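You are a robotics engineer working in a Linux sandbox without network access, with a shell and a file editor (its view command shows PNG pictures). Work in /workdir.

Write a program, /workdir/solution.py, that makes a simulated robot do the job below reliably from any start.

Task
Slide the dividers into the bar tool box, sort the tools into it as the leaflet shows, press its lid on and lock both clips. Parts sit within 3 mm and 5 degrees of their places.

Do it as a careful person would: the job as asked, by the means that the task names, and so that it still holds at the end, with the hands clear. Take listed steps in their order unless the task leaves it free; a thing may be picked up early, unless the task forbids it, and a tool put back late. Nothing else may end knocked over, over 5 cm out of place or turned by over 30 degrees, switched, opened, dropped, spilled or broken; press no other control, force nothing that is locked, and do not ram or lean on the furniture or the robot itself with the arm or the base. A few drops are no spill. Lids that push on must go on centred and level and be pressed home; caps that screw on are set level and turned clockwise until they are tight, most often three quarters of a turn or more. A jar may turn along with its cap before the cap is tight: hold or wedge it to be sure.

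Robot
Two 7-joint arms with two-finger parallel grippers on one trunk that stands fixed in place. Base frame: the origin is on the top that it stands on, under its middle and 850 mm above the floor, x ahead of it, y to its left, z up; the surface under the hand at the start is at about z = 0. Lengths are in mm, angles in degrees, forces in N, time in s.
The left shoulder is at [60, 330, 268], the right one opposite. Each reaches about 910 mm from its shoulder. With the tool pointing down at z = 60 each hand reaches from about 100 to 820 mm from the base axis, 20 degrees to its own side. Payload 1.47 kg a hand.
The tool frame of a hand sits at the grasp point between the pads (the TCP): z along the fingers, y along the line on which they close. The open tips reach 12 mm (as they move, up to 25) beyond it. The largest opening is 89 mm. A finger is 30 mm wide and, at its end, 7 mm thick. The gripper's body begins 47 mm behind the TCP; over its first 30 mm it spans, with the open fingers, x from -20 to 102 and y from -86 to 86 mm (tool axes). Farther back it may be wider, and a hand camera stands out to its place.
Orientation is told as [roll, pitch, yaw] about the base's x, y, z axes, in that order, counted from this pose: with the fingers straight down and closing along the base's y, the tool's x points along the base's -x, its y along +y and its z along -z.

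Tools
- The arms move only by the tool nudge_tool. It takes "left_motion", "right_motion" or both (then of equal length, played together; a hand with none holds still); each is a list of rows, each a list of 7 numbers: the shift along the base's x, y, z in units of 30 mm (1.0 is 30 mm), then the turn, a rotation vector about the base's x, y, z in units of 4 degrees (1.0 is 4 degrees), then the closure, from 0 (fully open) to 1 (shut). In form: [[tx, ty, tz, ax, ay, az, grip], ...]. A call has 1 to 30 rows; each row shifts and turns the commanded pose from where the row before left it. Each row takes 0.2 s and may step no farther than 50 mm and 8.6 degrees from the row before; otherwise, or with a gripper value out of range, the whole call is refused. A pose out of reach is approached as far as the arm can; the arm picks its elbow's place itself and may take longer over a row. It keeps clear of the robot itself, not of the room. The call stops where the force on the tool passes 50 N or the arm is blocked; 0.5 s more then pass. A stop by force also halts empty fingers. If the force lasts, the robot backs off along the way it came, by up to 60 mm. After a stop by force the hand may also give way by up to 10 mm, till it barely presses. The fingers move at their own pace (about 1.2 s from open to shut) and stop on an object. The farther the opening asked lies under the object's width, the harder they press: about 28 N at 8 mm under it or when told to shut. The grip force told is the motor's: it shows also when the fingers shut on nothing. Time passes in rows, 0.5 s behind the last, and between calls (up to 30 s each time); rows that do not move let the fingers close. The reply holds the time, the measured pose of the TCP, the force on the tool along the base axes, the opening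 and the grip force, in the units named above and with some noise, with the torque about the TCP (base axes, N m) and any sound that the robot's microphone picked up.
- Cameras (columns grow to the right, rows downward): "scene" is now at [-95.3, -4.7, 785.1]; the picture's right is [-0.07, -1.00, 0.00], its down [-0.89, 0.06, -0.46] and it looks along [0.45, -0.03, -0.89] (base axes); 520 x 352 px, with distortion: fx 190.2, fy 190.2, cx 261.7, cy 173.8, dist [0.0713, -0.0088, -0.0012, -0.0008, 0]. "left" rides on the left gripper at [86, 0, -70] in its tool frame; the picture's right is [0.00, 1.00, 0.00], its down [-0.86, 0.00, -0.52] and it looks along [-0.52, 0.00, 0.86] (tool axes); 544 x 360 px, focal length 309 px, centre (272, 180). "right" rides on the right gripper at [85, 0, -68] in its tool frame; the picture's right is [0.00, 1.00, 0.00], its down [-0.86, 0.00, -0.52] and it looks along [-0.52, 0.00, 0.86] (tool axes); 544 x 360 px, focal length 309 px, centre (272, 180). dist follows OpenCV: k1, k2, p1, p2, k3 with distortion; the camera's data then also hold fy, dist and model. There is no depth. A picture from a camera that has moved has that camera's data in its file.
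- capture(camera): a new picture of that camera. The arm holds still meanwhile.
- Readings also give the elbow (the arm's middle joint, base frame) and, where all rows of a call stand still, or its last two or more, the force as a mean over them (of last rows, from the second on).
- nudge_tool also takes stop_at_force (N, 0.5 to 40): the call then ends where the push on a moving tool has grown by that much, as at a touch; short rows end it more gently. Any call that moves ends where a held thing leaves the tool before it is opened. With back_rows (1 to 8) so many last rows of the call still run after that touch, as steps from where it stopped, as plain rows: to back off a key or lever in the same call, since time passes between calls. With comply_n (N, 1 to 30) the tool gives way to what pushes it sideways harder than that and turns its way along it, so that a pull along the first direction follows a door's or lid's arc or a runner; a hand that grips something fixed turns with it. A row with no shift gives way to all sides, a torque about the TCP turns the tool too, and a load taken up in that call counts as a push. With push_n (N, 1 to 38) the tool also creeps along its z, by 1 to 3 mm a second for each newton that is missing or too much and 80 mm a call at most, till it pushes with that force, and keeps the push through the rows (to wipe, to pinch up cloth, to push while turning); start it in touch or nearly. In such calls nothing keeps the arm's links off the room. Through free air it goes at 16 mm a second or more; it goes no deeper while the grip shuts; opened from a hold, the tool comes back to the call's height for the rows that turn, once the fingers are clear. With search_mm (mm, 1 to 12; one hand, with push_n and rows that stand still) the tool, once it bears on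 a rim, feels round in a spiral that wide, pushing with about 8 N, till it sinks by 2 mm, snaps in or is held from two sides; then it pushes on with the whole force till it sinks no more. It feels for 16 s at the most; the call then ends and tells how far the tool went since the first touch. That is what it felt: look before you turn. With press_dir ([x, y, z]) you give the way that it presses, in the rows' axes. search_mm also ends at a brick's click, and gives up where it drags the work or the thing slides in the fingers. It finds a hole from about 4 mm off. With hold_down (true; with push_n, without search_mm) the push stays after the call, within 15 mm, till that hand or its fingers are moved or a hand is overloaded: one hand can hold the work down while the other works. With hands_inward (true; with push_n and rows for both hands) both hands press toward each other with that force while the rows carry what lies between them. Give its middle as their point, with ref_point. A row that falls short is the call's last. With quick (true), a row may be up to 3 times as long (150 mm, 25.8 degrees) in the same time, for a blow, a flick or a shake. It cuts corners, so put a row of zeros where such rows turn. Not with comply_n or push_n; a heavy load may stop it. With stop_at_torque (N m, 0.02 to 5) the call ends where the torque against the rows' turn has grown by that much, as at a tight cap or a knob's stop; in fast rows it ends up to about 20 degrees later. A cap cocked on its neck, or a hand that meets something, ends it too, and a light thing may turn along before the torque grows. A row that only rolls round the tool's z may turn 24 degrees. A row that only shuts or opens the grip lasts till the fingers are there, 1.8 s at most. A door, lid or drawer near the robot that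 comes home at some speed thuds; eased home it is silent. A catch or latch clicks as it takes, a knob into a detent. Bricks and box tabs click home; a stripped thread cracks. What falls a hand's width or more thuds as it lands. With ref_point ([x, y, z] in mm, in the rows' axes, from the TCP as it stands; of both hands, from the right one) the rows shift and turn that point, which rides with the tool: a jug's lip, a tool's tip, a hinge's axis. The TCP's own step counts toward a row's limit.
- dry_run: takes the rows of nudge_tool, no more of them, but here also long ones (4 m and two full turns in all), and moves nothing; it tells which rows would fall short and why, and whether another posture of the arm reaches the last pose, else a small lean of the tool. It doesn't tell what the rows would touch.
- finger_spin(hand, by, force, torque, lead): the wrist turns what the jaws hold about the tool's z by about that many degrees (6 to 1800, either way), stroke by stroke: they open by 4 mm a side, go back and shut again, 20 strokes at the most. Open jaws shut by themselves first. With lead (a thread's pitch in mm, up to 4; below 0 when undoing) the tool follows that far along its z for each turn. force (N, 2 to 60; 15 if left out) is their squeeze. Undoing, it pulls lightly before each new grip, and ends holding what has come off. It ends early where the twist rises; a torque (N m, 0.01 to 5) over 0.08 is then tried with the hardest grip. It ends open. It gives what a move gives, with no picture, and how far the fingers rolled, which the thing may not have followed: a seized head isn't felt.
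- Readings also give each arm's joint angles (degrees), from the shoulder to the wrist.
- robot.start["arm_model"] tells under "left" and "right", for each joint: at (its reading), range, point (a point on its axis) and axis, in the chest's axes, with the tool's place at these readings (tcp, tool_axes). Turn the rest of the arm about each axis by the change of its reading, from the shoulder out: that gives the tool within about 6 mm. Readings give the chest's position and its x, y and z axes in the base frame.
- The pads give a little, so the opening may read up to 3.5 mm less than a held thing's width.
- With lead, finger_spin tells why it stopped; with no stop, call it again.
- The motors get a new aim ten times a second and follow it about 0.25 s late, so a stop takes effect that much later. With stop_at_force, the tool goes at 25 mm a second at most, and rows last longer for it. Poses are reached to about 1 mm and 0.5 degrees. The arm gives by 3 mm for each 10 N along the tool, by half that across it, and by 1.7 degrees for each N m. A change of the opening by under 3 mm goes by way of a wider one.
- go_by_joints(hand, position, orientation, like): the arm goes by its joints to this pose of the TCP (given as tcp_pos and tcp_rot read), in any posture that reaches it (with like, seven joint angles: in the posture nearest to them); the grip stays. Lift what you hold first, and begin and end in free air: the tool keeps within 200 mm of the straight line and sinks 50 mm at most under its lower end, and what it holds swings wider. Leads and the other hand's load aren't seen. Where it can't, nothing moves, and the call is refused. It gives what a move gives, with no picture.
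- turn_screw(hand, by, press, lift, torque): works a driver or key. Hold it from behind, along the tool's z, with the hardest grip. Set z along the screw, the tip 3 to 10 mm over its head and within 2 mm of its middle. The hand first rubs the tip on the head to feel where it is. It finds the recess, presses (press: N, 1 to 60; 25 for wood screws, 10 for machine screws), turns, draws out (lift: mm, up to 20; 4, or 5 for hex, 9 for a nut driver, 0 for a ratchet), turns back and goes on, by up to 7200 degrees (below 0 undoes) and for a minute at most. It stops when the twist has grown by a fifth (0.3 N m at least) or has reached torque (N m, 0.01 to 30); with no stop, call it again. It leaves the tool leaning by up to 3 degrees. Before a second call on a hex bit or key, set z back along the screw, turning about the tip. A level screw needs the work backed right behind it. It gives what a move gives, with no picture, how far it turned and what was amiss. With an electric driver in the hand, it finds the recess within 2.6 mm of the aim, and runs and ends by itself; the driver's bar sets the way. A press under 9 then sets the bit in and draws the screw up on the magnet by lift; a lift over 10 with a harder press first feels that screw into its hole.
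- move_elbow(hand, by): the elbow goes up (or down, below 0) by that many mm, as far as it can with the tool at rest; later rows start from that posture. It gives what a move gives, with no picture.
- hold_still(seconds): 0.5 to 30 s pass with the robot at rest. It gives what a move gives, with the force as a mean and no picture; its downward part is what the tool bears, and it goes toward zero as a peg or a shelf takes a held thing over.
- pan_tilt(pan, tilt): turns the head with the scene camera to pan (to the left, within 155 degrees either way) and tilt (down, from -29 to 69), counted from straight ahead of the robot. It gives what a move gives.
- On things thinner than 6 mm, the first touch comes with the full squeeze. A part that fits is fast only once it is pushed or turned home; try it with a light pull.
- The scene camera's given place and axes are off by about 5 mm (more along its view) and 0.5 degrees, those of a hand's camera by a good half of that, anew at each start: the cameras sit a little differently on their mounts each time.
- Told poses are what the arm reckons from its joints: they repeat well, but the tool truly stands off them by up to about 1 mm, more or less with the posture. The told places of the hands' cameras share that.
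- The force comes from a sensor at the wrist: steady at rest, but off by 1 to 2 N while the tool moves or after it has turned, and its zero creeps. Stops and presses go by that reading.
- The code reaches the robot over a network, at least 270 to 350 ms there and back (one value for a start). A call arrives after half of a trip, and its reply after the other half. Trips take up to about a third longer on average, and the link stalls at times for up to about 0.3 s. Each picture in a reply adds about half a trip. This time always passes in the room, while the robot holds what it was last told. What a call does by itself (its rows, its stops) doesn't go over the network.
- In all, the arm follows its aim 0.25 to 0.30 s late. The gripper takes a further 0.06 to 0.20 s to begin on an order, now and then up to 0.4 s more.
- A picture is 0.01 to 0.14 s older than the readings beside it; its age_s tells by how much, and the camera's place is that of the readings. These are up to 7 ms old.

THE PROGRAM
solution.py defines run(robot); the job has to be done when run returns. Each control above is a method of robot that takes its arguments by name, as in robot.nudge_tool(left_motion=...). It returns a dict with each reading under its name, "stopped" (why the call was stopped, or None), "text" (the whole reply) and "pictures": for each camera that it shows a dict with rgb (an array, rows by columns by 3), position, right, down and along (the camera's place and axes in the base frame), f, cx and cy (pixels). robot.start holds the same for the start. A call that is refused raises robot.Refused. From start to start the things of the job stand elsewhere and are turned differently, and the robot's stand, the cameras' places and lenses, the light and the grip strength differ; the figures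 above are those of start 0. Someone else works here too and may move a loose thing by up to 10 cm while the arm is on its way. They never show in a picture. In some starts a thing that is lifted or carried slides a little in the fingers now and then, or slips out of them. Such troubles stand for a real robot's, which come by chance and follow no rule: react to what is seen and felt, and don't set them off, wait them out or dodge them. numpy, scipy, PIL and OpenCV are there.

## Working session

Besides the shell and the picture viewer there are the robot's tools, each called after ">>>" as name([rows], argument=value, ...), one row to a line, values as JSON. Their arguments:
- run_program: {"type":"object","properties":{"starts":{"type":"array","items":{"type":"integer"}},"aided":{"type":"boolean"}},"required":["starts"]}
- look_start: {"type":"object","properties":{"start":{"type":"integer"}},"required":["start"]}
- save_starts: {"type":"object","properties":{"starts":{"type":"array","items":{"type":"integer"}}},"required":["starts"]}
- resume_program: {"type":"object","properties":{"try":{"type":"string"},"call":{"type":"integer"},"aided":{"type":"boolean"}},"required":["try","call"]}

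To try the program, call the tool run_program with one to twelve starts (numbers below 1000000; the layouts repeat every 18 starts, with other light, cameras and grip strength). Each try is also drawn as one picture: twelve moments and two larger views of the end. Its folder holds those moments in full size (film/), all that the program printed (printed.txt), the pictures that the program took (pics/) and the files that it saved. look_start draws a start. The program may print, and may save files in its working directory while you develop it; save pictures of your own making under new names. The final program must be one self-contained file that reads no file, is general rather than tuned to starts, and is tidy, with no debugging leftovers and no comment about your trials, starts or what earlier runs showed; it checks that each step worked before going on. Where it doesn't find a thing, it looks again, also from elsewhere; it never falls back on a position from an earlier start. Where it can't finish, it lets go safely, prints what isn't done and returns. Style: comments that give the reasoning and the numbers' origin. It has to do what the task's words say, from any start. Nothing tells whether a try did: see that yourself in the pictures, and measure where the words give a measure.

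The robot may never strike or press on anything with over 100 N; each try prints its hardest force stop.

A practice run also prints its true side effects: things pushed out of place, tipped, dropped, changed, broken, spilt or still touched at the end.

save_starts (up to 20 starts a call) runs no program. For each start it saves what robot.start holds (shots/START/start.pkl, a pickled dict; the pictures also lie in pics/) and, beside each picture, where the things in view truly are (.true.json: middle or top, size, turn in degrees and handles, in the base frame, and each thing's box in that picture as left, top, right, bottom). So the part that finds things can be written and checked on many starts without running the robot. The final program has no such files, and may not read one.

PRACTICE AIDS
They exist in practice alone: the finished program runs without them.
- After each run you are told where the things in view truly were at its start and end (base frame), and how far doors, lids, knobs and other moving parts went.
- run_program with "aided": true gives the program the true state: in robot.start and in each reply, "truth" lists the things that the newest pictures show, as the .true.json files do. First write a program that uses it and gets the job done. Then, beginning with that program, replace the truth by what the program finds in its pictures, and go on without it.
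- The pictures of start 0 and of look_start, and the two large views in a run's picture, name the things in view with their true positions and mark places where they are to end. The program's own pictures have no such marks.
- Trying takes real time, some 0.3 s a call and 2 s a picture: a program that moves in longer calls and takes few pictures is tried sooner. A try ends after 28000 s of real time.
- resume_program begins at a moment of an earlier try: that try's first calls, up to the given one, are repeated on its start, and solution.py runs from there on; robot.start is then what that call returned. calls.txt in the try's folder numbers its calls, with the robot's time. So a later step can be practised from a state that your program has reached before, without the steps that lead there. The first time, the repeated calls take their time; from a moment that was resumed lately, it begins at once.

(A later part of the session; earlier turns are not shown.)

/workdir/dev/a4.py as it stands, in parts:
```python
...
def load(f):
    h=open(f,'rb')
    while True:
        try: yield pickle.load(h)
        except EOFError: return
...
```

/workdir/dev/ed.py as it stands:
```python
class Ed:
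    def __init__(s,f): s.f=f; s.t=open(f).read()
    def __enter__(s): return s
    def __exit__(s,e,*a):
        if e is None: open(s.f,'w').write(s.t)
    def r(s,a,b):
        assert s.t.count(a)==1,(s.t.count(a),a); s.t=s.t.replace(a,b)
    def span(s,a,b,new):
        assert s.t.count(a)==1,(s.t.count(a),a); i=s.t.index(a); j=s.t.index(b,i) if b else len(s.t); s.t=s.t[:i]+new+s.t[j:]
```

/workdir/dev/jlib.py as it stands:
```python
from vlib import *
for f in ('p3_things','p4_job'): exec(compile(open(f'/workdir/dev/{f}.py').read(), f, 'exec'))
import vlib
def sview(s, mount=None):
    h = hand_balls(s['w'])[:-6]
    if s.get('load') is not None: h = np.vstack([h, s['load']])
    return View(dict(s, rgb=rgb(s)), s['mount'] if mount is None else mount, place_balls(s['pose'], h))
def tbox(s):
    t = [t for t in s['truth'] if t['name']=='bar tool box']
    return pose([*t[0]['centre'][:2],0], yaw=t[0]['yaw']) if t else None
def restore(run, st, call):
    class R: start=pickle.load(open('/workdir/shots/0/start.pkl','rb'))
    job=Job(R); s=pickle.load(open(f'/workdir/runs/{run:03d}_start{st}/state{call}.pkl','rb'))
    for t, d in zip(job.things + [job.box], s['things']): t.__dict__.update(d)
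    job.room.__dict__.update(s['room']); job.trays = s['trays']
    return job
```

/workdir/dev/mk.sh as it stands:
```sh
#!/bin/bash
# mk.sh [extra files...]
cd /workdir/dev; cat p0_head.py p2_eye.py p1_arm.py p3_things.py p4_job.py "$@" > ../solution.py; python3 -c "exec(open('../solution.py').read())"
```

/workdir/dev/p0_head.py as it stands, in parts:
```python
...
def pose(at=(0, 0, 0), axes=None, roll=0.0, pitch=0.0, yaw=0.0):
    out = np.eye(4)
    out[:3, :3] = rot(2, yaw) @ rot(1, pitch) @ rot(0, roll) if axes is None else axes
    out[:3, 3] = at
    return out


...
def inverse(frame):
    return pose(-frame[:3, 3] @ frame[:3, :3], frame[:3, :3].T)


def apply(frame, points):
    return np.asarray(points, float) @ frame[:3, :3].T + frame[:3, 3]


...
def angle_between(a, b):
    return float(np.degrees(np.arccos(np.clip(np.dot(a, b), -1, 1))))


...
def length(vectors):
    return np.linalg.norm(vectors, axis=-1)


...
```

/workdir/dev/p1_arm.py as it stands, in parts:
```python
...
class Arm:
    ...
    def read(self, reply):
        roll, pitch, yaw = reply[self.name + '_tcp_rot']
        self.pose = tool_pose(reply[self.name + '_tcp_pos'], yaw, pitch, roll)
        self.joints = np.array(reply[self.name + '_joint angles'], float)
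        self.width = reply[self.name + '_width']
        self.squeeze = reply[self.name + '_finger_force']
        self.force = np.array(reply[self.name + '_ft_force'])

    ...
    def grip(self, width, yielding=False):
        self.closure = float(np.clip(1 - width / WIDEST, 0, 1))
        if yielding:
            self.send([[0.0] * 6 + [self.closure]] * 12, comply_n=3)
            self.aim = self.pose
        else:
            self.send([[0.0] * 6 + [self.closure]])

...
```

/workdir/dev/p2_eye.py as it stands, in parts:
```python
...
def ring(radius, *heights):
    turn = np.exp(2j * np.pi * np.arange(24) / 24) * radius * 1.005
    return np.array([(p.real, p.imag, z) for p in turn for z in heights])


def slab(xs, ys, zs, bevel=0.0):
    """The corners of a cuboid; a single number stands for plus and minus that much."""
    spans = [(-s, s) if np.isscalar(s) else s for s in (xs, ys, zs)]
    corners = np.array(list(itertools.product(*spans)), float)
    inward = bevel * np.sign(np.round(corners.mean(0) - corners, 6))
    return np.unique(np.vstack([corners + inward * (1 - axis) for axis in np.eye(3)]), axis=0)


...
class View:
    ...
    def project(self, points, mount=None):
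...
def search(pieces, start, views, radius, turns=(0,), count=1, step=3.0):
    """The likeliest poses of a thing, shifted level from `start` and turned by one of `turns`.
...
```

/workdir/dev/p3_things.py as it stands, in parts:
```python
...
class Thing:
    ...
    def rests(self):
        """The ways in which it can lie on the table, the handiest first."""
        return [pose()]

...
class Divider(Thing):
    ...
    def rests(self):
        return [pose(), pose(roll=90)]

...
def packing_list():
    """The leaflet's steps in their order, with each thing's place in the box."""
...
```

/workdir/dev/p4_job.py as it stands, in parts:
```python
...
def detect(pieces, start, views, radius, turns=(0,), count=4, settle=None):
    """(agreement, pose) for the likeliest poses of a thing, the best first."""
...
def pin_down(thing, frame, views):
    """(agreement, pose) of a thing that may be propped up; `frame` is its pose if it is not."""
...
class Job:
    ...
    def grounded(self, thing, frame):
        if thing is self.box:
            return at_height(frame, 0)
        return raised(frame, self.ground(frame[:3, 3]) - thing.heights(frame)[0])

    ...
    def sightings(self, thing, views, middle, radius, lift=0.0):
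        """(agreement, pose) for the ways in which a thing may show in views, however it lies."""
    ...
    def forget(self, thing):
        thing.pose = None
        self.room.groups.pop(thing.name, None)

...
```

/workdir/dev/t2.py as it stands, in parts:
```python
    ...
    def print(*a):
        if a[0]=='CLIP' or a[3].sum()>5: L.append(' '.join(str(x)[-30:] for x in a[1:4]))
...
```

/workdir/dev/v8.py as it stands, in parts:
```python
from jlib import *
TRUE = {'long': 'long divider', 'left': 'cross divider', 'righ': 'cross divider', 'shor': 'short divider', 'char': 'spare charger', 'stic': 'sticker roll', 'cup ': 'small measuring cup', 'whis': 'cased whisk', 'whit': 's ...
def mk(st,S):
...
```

```bash
cd /workdir/dev
python3 - <<'E'
from ed import Ed
with Ed('p3_things.py') as e:
    e.r("""        \"\"\"Lying flat, it is taken by its long edges, away from where the other hand will grip.\"\"\"
""", """        \"\"\"Lying flat, it is taken by its long edges, away from where the other hand will grip.

        The fingers' ends are rounded, so only their corners catch a plate that has no ribs.
        \"\"\"
""")
    e.r("""                      54.3, 66)""", """                      54.3, 64)""")
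    e.r("((0, 7), (0, 4.5), (0, 1.2), (20, 1), (-20, 1))]", "((0, 7), (0, 4.5), (15, 0), (-15, 0), (30, -3), (-30, -3))\n                if pitch or self.ribs]")
    e.r("""    doubles = ()                # turns that leave its outline nearly as it was
""", """    doubles = ()                # turns that leave its outline nearly as it was
    leanings = ()               # ways in which it may be propped against another thing
    plain = False               # so small and pale that other kinds of things are taken for it
""")
    e.r("""    doubles = [pose(roll=180)]

    def __init__(self, name, size""", """    doubles = [pose(roll=180)]
    leanings = [pose(roll=roll) for roll in (18, 36, 56)]

    def __init__(self, name, size""")
    e.r("""    sure_packed, sure_fallen = 0.58, 0.52
""", """    sure_packed, sure_fallen, plain = 0.58, 0.52, True
""")
    e.r("""    sure, sure_fallen, round, slack = 0.72, 0.7, True, 5.0
""", """    sure, sure_fallen, slack = 0.72, 0.7, 5.0
    round = plain = True
""")
    e.r("""    sure, sure_fallen, round, slack = 0.7, 0.58, True, 10.0
""", """    sure, sure_fallen, slack = 0.7, 0.58, 10.0
    round = plain = True
""")
    e.r("""              Piece(slab(127, 97, (-18, -5), 2))]

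""", """              Piece(slab(127, 97, (-18, -5), 2))]
    leanings = [pose(roll=25), pose(roll=42), pose(pitch=20), pose(pitch=34),
                pose(roll=22, pitch=18), pose(roll=-22, pitch=18)]

""")
    e.r("""    def rests(self):
        return [pose(), pose(roll=90)]

""", """    def rests(self):
        return [pose(), pose(roll=90)]

    def covers(self, points):
        \"\"\"Another one may lean on it or lie across it.\"\"\"
        return (abs(apply(inverse(self.pose), points)) < self.half + 3).all(-1).mean() > 0.3

""")
with Ed('p4_job.py') as e:
    e.r("        for rest in thing.rests():\n            start = settle", "        for rest in [*thing.rests(), *thing.leanings]:\n            start = settle")
    e.r("""        spine = apply(frame, np.outer(np.linspace(-0.7, 0.7, 21), [thing.half[0], 0, 0]))
        return any(other.covers(spine) for other in self.things
                   if other is not thing and other.pose is not None)
""", """        spine = apply(self.grounded(thing, frame),
                      np.outer(np.linspace(-0.7, 0.7, 21), [thing.half[0], 0, 0]))
        # What falls may knock other things away, so then only those count that look like it.
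        return any(other.covers(spine) for other in self.things
                   if other is not thing and other.pose is not None
                   and (thing.plain or not thing.fallen or type(other) is type(thing)))
""")
    e.r('"""Whether a thing in this pose would run through another one."""', '"""Whether another thing is known to be where this one seems to be."""')
E
cat > v10.py <<'E'
# leads of all hunts in some runs: v10.py RUN:START ... ; env K = names
from jlib import *
from v8 import TRUE
import re
for a in sys.argv[1:]:
    run,st=map(int,a.split(':')); S=load(run,st); log=open(f'/workdir/runs/{run:03d}_start{st}/log.txt').read(); done=set()
    for i,s in enumerate(S):
        n=s['tag'][5:]
        if not s['tag'].startswith('hunt') or not any(k in n for k in os.environ.get('K','').split(',')): continue
        call=int(re.search(f'STEP {n} call (\\d+)',log).group(1)); job=restore(run,st,call); th=[t for t in job.things if t.name==n][0]; job.forget(th); th.fallen=True
        C=[t for t in s['truth'] if t['name']==TRUE[n[:4]] and not any(o.pose is not None and TRUE[o.name[:4]]==t['name'] and length(o.pose[:3,3]-t['centre'])<9 for o in job.things)]
        if not C or (n,*np.round(np.array(C[0]['centre'])/20)) in done: continue
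        done.add((n,*np.round(np.array(C[0]['centre'])/20))); t0=time.time(); v=sview(s); c=np.array(C[0]['centre'])
        D=sorted(job.sightings(th,[v],pose(v.told[:3,3]-v.told[:3,2]*v.told[2,3]/v.told[2,2]),220),key=lambda o:-o[0]); E=[]
        for sc,f in D:
            if all(length(f[:2,3]-g[:2,3])>30 for _,g in E): E.append((sc,f))
        ex=''
        X=[j for j in range(i,len(S)-1) if S[j]['tag']==S[j+1]['tag']=='examine '+n and abs(sview(S[j]).project(c)-v.centre)<45 and abs(sview(S[j+1]).project(c)-v.centre)<45][:1]
        if X and os.environ.get('X'):
            V=[sview(S[j]) for j in (X[0],X[0]+1)]; G=sorted(job.sightings(th,V[:1],pose(c),40),key=lambda o:-o[0])
            sc,f=max((pin_down(th,f,V) for _,f in G[:3]),key=lambda o:o[0],default=(0,pose())); ex=f'| {sc:.2f} {(f[:3,3]-c).round().astype(int)} {angle_between(f[:3,2],UP):.0f}'
        print(st,n[:9],C[0]['tilt'],f'{time.time()-t0:.0f}s',*(f"{'*' if any(length(f[:2,3]-t['centre'][:2])<25 for t in C) else ''}{sc:.2f}/{angle_between(f[:3,2],UP):.0f}".replace('0.','.') for sc,f in E[:3]),ex,flush=True)
E
X=1 python3 v10.py 37:36 37:37 37:38 37:39 36:40 > /tmp/a.txt 2>&1 & X=1 python3 v10.py 37:41 37:42 37:45 36:43 36:42 > /tmp/b.txt 2>&1; wait; cat /tmp/a.txt /tmp/b.txt | cut -c1-150
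```

```text
36 long divi 0 5s *.71/0 | 0.71 [0 0 0] 0
36 charger 0 4s *.61/0 .49/0 .44/90 | 0.53 [0 1 0] 0
36 sticker r 0 1s *1.00/0 | 0.99 [0 0 0] 0
36 sticker r 90 2s | 0.67 [-1  1  1] 91
36 whisk 90 2s *.66/90 .40/90 .40/0 | 0.69 [-1 -1  0] 90
37 long divi 36 4s *.72/36 | 0.68 [-1 -1  0] 36
38 short div 90 1s *.90/90 | 0.80 [0 1 0] 90
38 charger 0 4s *.80/0 | 0.77 [-1  1  0] 0
38 whisk 90 1s *.45/90 | 0.00 [-363 -199  -33] 0
38 lid 23 3s *.44/28 
39 long divi 90 3s *.99/90 | 0.84 [-1  1  0] 90
39 left cros 90 1s *.91/90 | 0.94 [1 1 0] 90
39 right cro 90 1s *.95/90 
39 short div 90 1s *.95/90 .75/90 .73/90 | 0.99 [0 0 0] 90
39 charger 90 2s *.74/90 .45/0 .44/90 | 0.58 [ 0 -1  0] 90
39 charger 90 3s *.61/90 .41/90 | 0.64 [16 -1  0] 90
39 sticker r 0 1s *1.00/0 .73/90 .65/90 | 0.99 [0 2 0] 0
39 cup 1 74 3s *.66/74 .55/90 .50/90 | 0.78 [-1  1  2] 72
39 cup 1 74 1s .73/90 .59/74 .48/90 
39 cup 2 74 1s .49/90 .46/90 .46/0 
40 short div 5 1s .72/18 *.72/0 | 0.95 [-1  0  3] 5
41 left cros 0 1s *.77/0 | 0.85 [0 0 0] 0
41 right cro 0 3s *.79/0 | 0.84 [-1  1  0] 0
41 short div 90 1s *.99/90 .62/56 | 0.97 [1 1 0] 90
41 charger 90 3s *.61/90 .41/0 .41/90 | 0.63 [0 0 0] 90
41 sticker r 0 1s *.99/0 | 0.96 [-1  0  0] 0
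41 cup 1 74 4s *.58/90 | 0.84 [0 1 1] 74
41 cup 2 74 3s *.78/74 .76/74 .51/74 | 0.81 [ 0 -1  2] 73
41 cup 3 74 3s | 0.87 [1 0 0] 72
41 white str 120 1s *.82/0 .38/0 | 0.78 [-1 -1  0] 0
41 black str 133 0s *.73/0 .48/0 .42/0 
42 short div 90 1s *.98/90 | 0.97 [-1  0  0] 90
42 cup 1 74 3s *.66/74 .51/74 .44/0 | 0.70 [-1  0 -1] 71
42 cup 3 0 2s *.99/0 .56/90 .47/90 | 0.96 [-1  1  0] 0
42 lid 26 8s *.91/25 | 0.85 [1 1 0] 26
45 long divi 19 4s | 0.73 [1 1 0] 18
43 right cro 90 2s *.94/90 | 0.91 [0 0 2] 88
43 short div 4 1s *.91/0 | 0.93 [-1  2  0] 0
43 sticker r 0 1s *.99/0 .56/0 | 0.97 [0 0 0] 0
43 cup 1 0 1s *.98/0 .50/90 .48/90 
43 whisk 90 4s *.72/90 .66/0 .44/0 | 0.67 [0 0 0] 90
43 lid 25 9s *.96/25 | 0.86 [-1  0 -1] 25
42 right cro 0 1s *.78/0 | 0.84 [-1  0  0] 0
42 sticker r 14 1s *.85/0 | 0.99 [-1  0  1] 14
42 cup 1 70 1s *.53/90 .47/74 .46/90 | 0.00 [-391   28  -80] 0
```

```bash
cd /workdir/dev; cat > /tmp/q.py <<'E'
import sys; sys.path.insert(0,'/workdir/dev')
from jlib import *
from v8 import TRUE
import re
for st,n,c in ((38,'lid',(314,-331,81)),(45,'long divider',(364,332,34)),(39,'cup 2',(82,131,22))):
    S=load(37,st); log=open(f'/workdir/runs/037_start{st}/log.txt').read(); call=int(re.search(f'STEP {n} call (\\d+)',log).group(1)); job=restore(37,st,call); th=[t for t in job.things if t.name==n][0]; job.forget(th); th.fallen=True
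    V=[sview(s) for s in S if s['call']>call and s['tag'].startswith('survey')][:10]
    print({(t['tilt'],t['yaw'],*t['centre']) for s in S[-30:] for t in s['truth'] if t['name']==TRUE[n[:4]]})
    for D in (job.sightings(th,V,TABLE_MIDDLE,TABLE_REACH),[x for v in V for x in job.sightings(th,[v],TABLE_MIDDLE,TABLE_REACH)]):
        D=sorted(D,key=lambda o:-o[0]); print(st,n,*(f"{'*' if length(f[:2,3]-c[:2])<25 else ''}{sc:.2f}/{angle_between(f[:3,2],UP):.0f}".replace('0.','.') for sc,f in D[:7]),flush=True)
E
timeout 500 python3 /tmp/q.py > /tmp/a.txt 2>&1 &
cat > /tmp/q2.py <<'E'
import sys; sys.path.insert(0,'/workdir/dev')
from jlib import *
W=packing_list()[9]; L=W.lying
var={'old':L,'any':[p._replace(cue=ANY) if p.cue is BROWN else p for p in L],'dark':[p._replace(cue=DARK) if p.cue is BROWN else p for p in L],'both':L+[p._replace(cue=DARK) for p in L[:2]],'case':L[:3]+[L[3]._replace(weight=3)],
 'cap':L[:3]+[L[3]._replace(weight=2),Piece(ring(27,42,52),LIGHT,1)]}
for run,st,key in [(35,s,'close whisk') for s in (0,3,4,5,8,15)]+[(37,36,'examine whisk'),(37,38,'examine whisk'),(36,43,'examine whisk')]:
    S=[s for s in load(run,st) if s['tag']==key]
    for s in S[:2]+S[6:7]:
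        v=sview(s); T=[t for t in s['truth'] if t['name']=='cased whisk' and abs(v.project(np.array(t['centre']))-v.centre)<60]
        c=np.array(T[0]['centre']) if T else v.told[:3,3]-v.told[:3,2]*(v.told[2,3]-30)/v.told[2,2]; o=[]
        for k,P in var.items():
            sc,f=detect(P,pose(c,pitch=90),[v],30,np.arange(0,360,8),8)[0]; o.append(f'{k} {sc:.2f}/{length(f[:3,3]-c):.0f}')
        print(run,st,T[0]['tilt'] if T else 'FALSE',*o)
E
python3 /tmp/q2.py; wait; cat /tmp/a.txt | cut -c1-200
```

```text
35 0 90 old 0.63/2 any 0.59/8 dark 0.46/4 both 0.65/2 case 0.49/11 cap 0.42/3
35 3 90 old 0.61/2 any 0.61/5 dark 0.51/5 both 0.43/5 case 0.75/2 cap 0.58/3
35 4 90 old 0.81/1 any 0.78/1 dark 0.41/9 both 0.70/1 case 0.45/5 cap 0.80/1
35 5 90 old 0.79/2 any 0.86/2 dark 0.68/2 both 0.71/2 case 0.85/2 cap 0.75/2
35 8 90 old 0.65/1 any 0.65/2 dark 0.59/1 both 0.58/2 case 0.77/1 cap 0.63/1
35 15 90 old 0.77/2 any 0.63/3 dark 0.38/12 both 0.76/2 case 0.52/2 cap 0.75/1
37 36 90 old 0.73/1 any 0.58/4 dark 0.44/4 both 0.35/4 case 0.53/1 cap 0.46/1
37 36 90 old 0.65/2 any 0.72/1 dark 0.39/17 both 0.38/8 case 0.76/2 cap 0.38/8
37 38 90 old 0.47/1 any 0.71/1 dark 0.57/1 both 0.45/1 case 0.64/1 cap 0.58/1
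37 38 90 old 0.20/16 any 0.53/3 dark 0.35/8 both 0.29/7 case 0.34/7 cap 0.30/6
37 38 FALSE old 0.28/28 any 0.41/32 dark 0.26/27 both 0.29/26 case 0.32/29 cap 0.25/29
36 43 90 old 0.70/0 any 0.65/4 dark 0.54/4 both 0.45/4 case 0.80/0 cap 0.53/3
36 43 90 old 0.47/30 any 0.59/13 dark 0.41/13 both 0.48/30 case 0.75/0 cap 0.72/0
{(23, 49.0, 314.0, -331.0, 81.0)}
38 lid *.52/28
38 lid *.66/28 *.62/28 *.59/28 .45/0 *.44/20 *.43/28 *.42/25
{(19, -2.0, 364.0, 332.0, 34.0)}
45 long divider *.56/18
45 long divider .86/0 .85/0 .81/0 *.74/18 .71/0 *.65/0 .65/0
{(0, 72.0, 295.0, -144.0, 144.0), (0, 72.0, 295.0, -145.0, 28.0), (0, -60.0, 371.0, -4.0, 24.0), (74, -84.0, 82.0, 131.0, 22.0), (0, 135.0, 458.0, 36.0, 30.0)}
Traceback (most recent call last):
  File "/tmp/q.py", line 9, in <module>
    for D in (job.sightings(th,V,TABLE_MIDDLE,TABLE_REACH),[x for v in V for x in job.sightings(th,[v],TABLE_MIDDLE,TABLE_REACH)]):
              ~~~~~~~~~~~~~^^^^^^^^^^^^^^^^^^^^^^^^^^^^^^^
  File "p4_job", line 151, in sightings
  File "p4_job", line 43, in detect
  File "p2_eye", line 221, in search
IndexError: invalid index to scalar variable.
```

```bash
cd /workdir/dev; python3 - <<'E'
from ed import Ed
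with Ed('p3_things.py') as e:
    e.r("    sure, round, slack = 0.48, True, 4.0\n", "    sure, sure_fallen, slack = 0.48, 0.42, 4.0\n    round = plain = True\n")
    e.r("# so small and pale that other kinds of things are taken for it", "# whether other kinds of things are easily taken for it")
E
python3 fake.py 1 | cut -c1-200 & FALL=3 python3 fake.py 2 | cut -c1-400; wait; bash mk.sh dbg.py
```

```text
1 13s calls 294 ref 0 views 10
2 67s calls 488 ref 0 views 10 | lo90 | le90 | ri90 | sh90 | ch90 x3 | st90 | cu74 x3 | cu180
```

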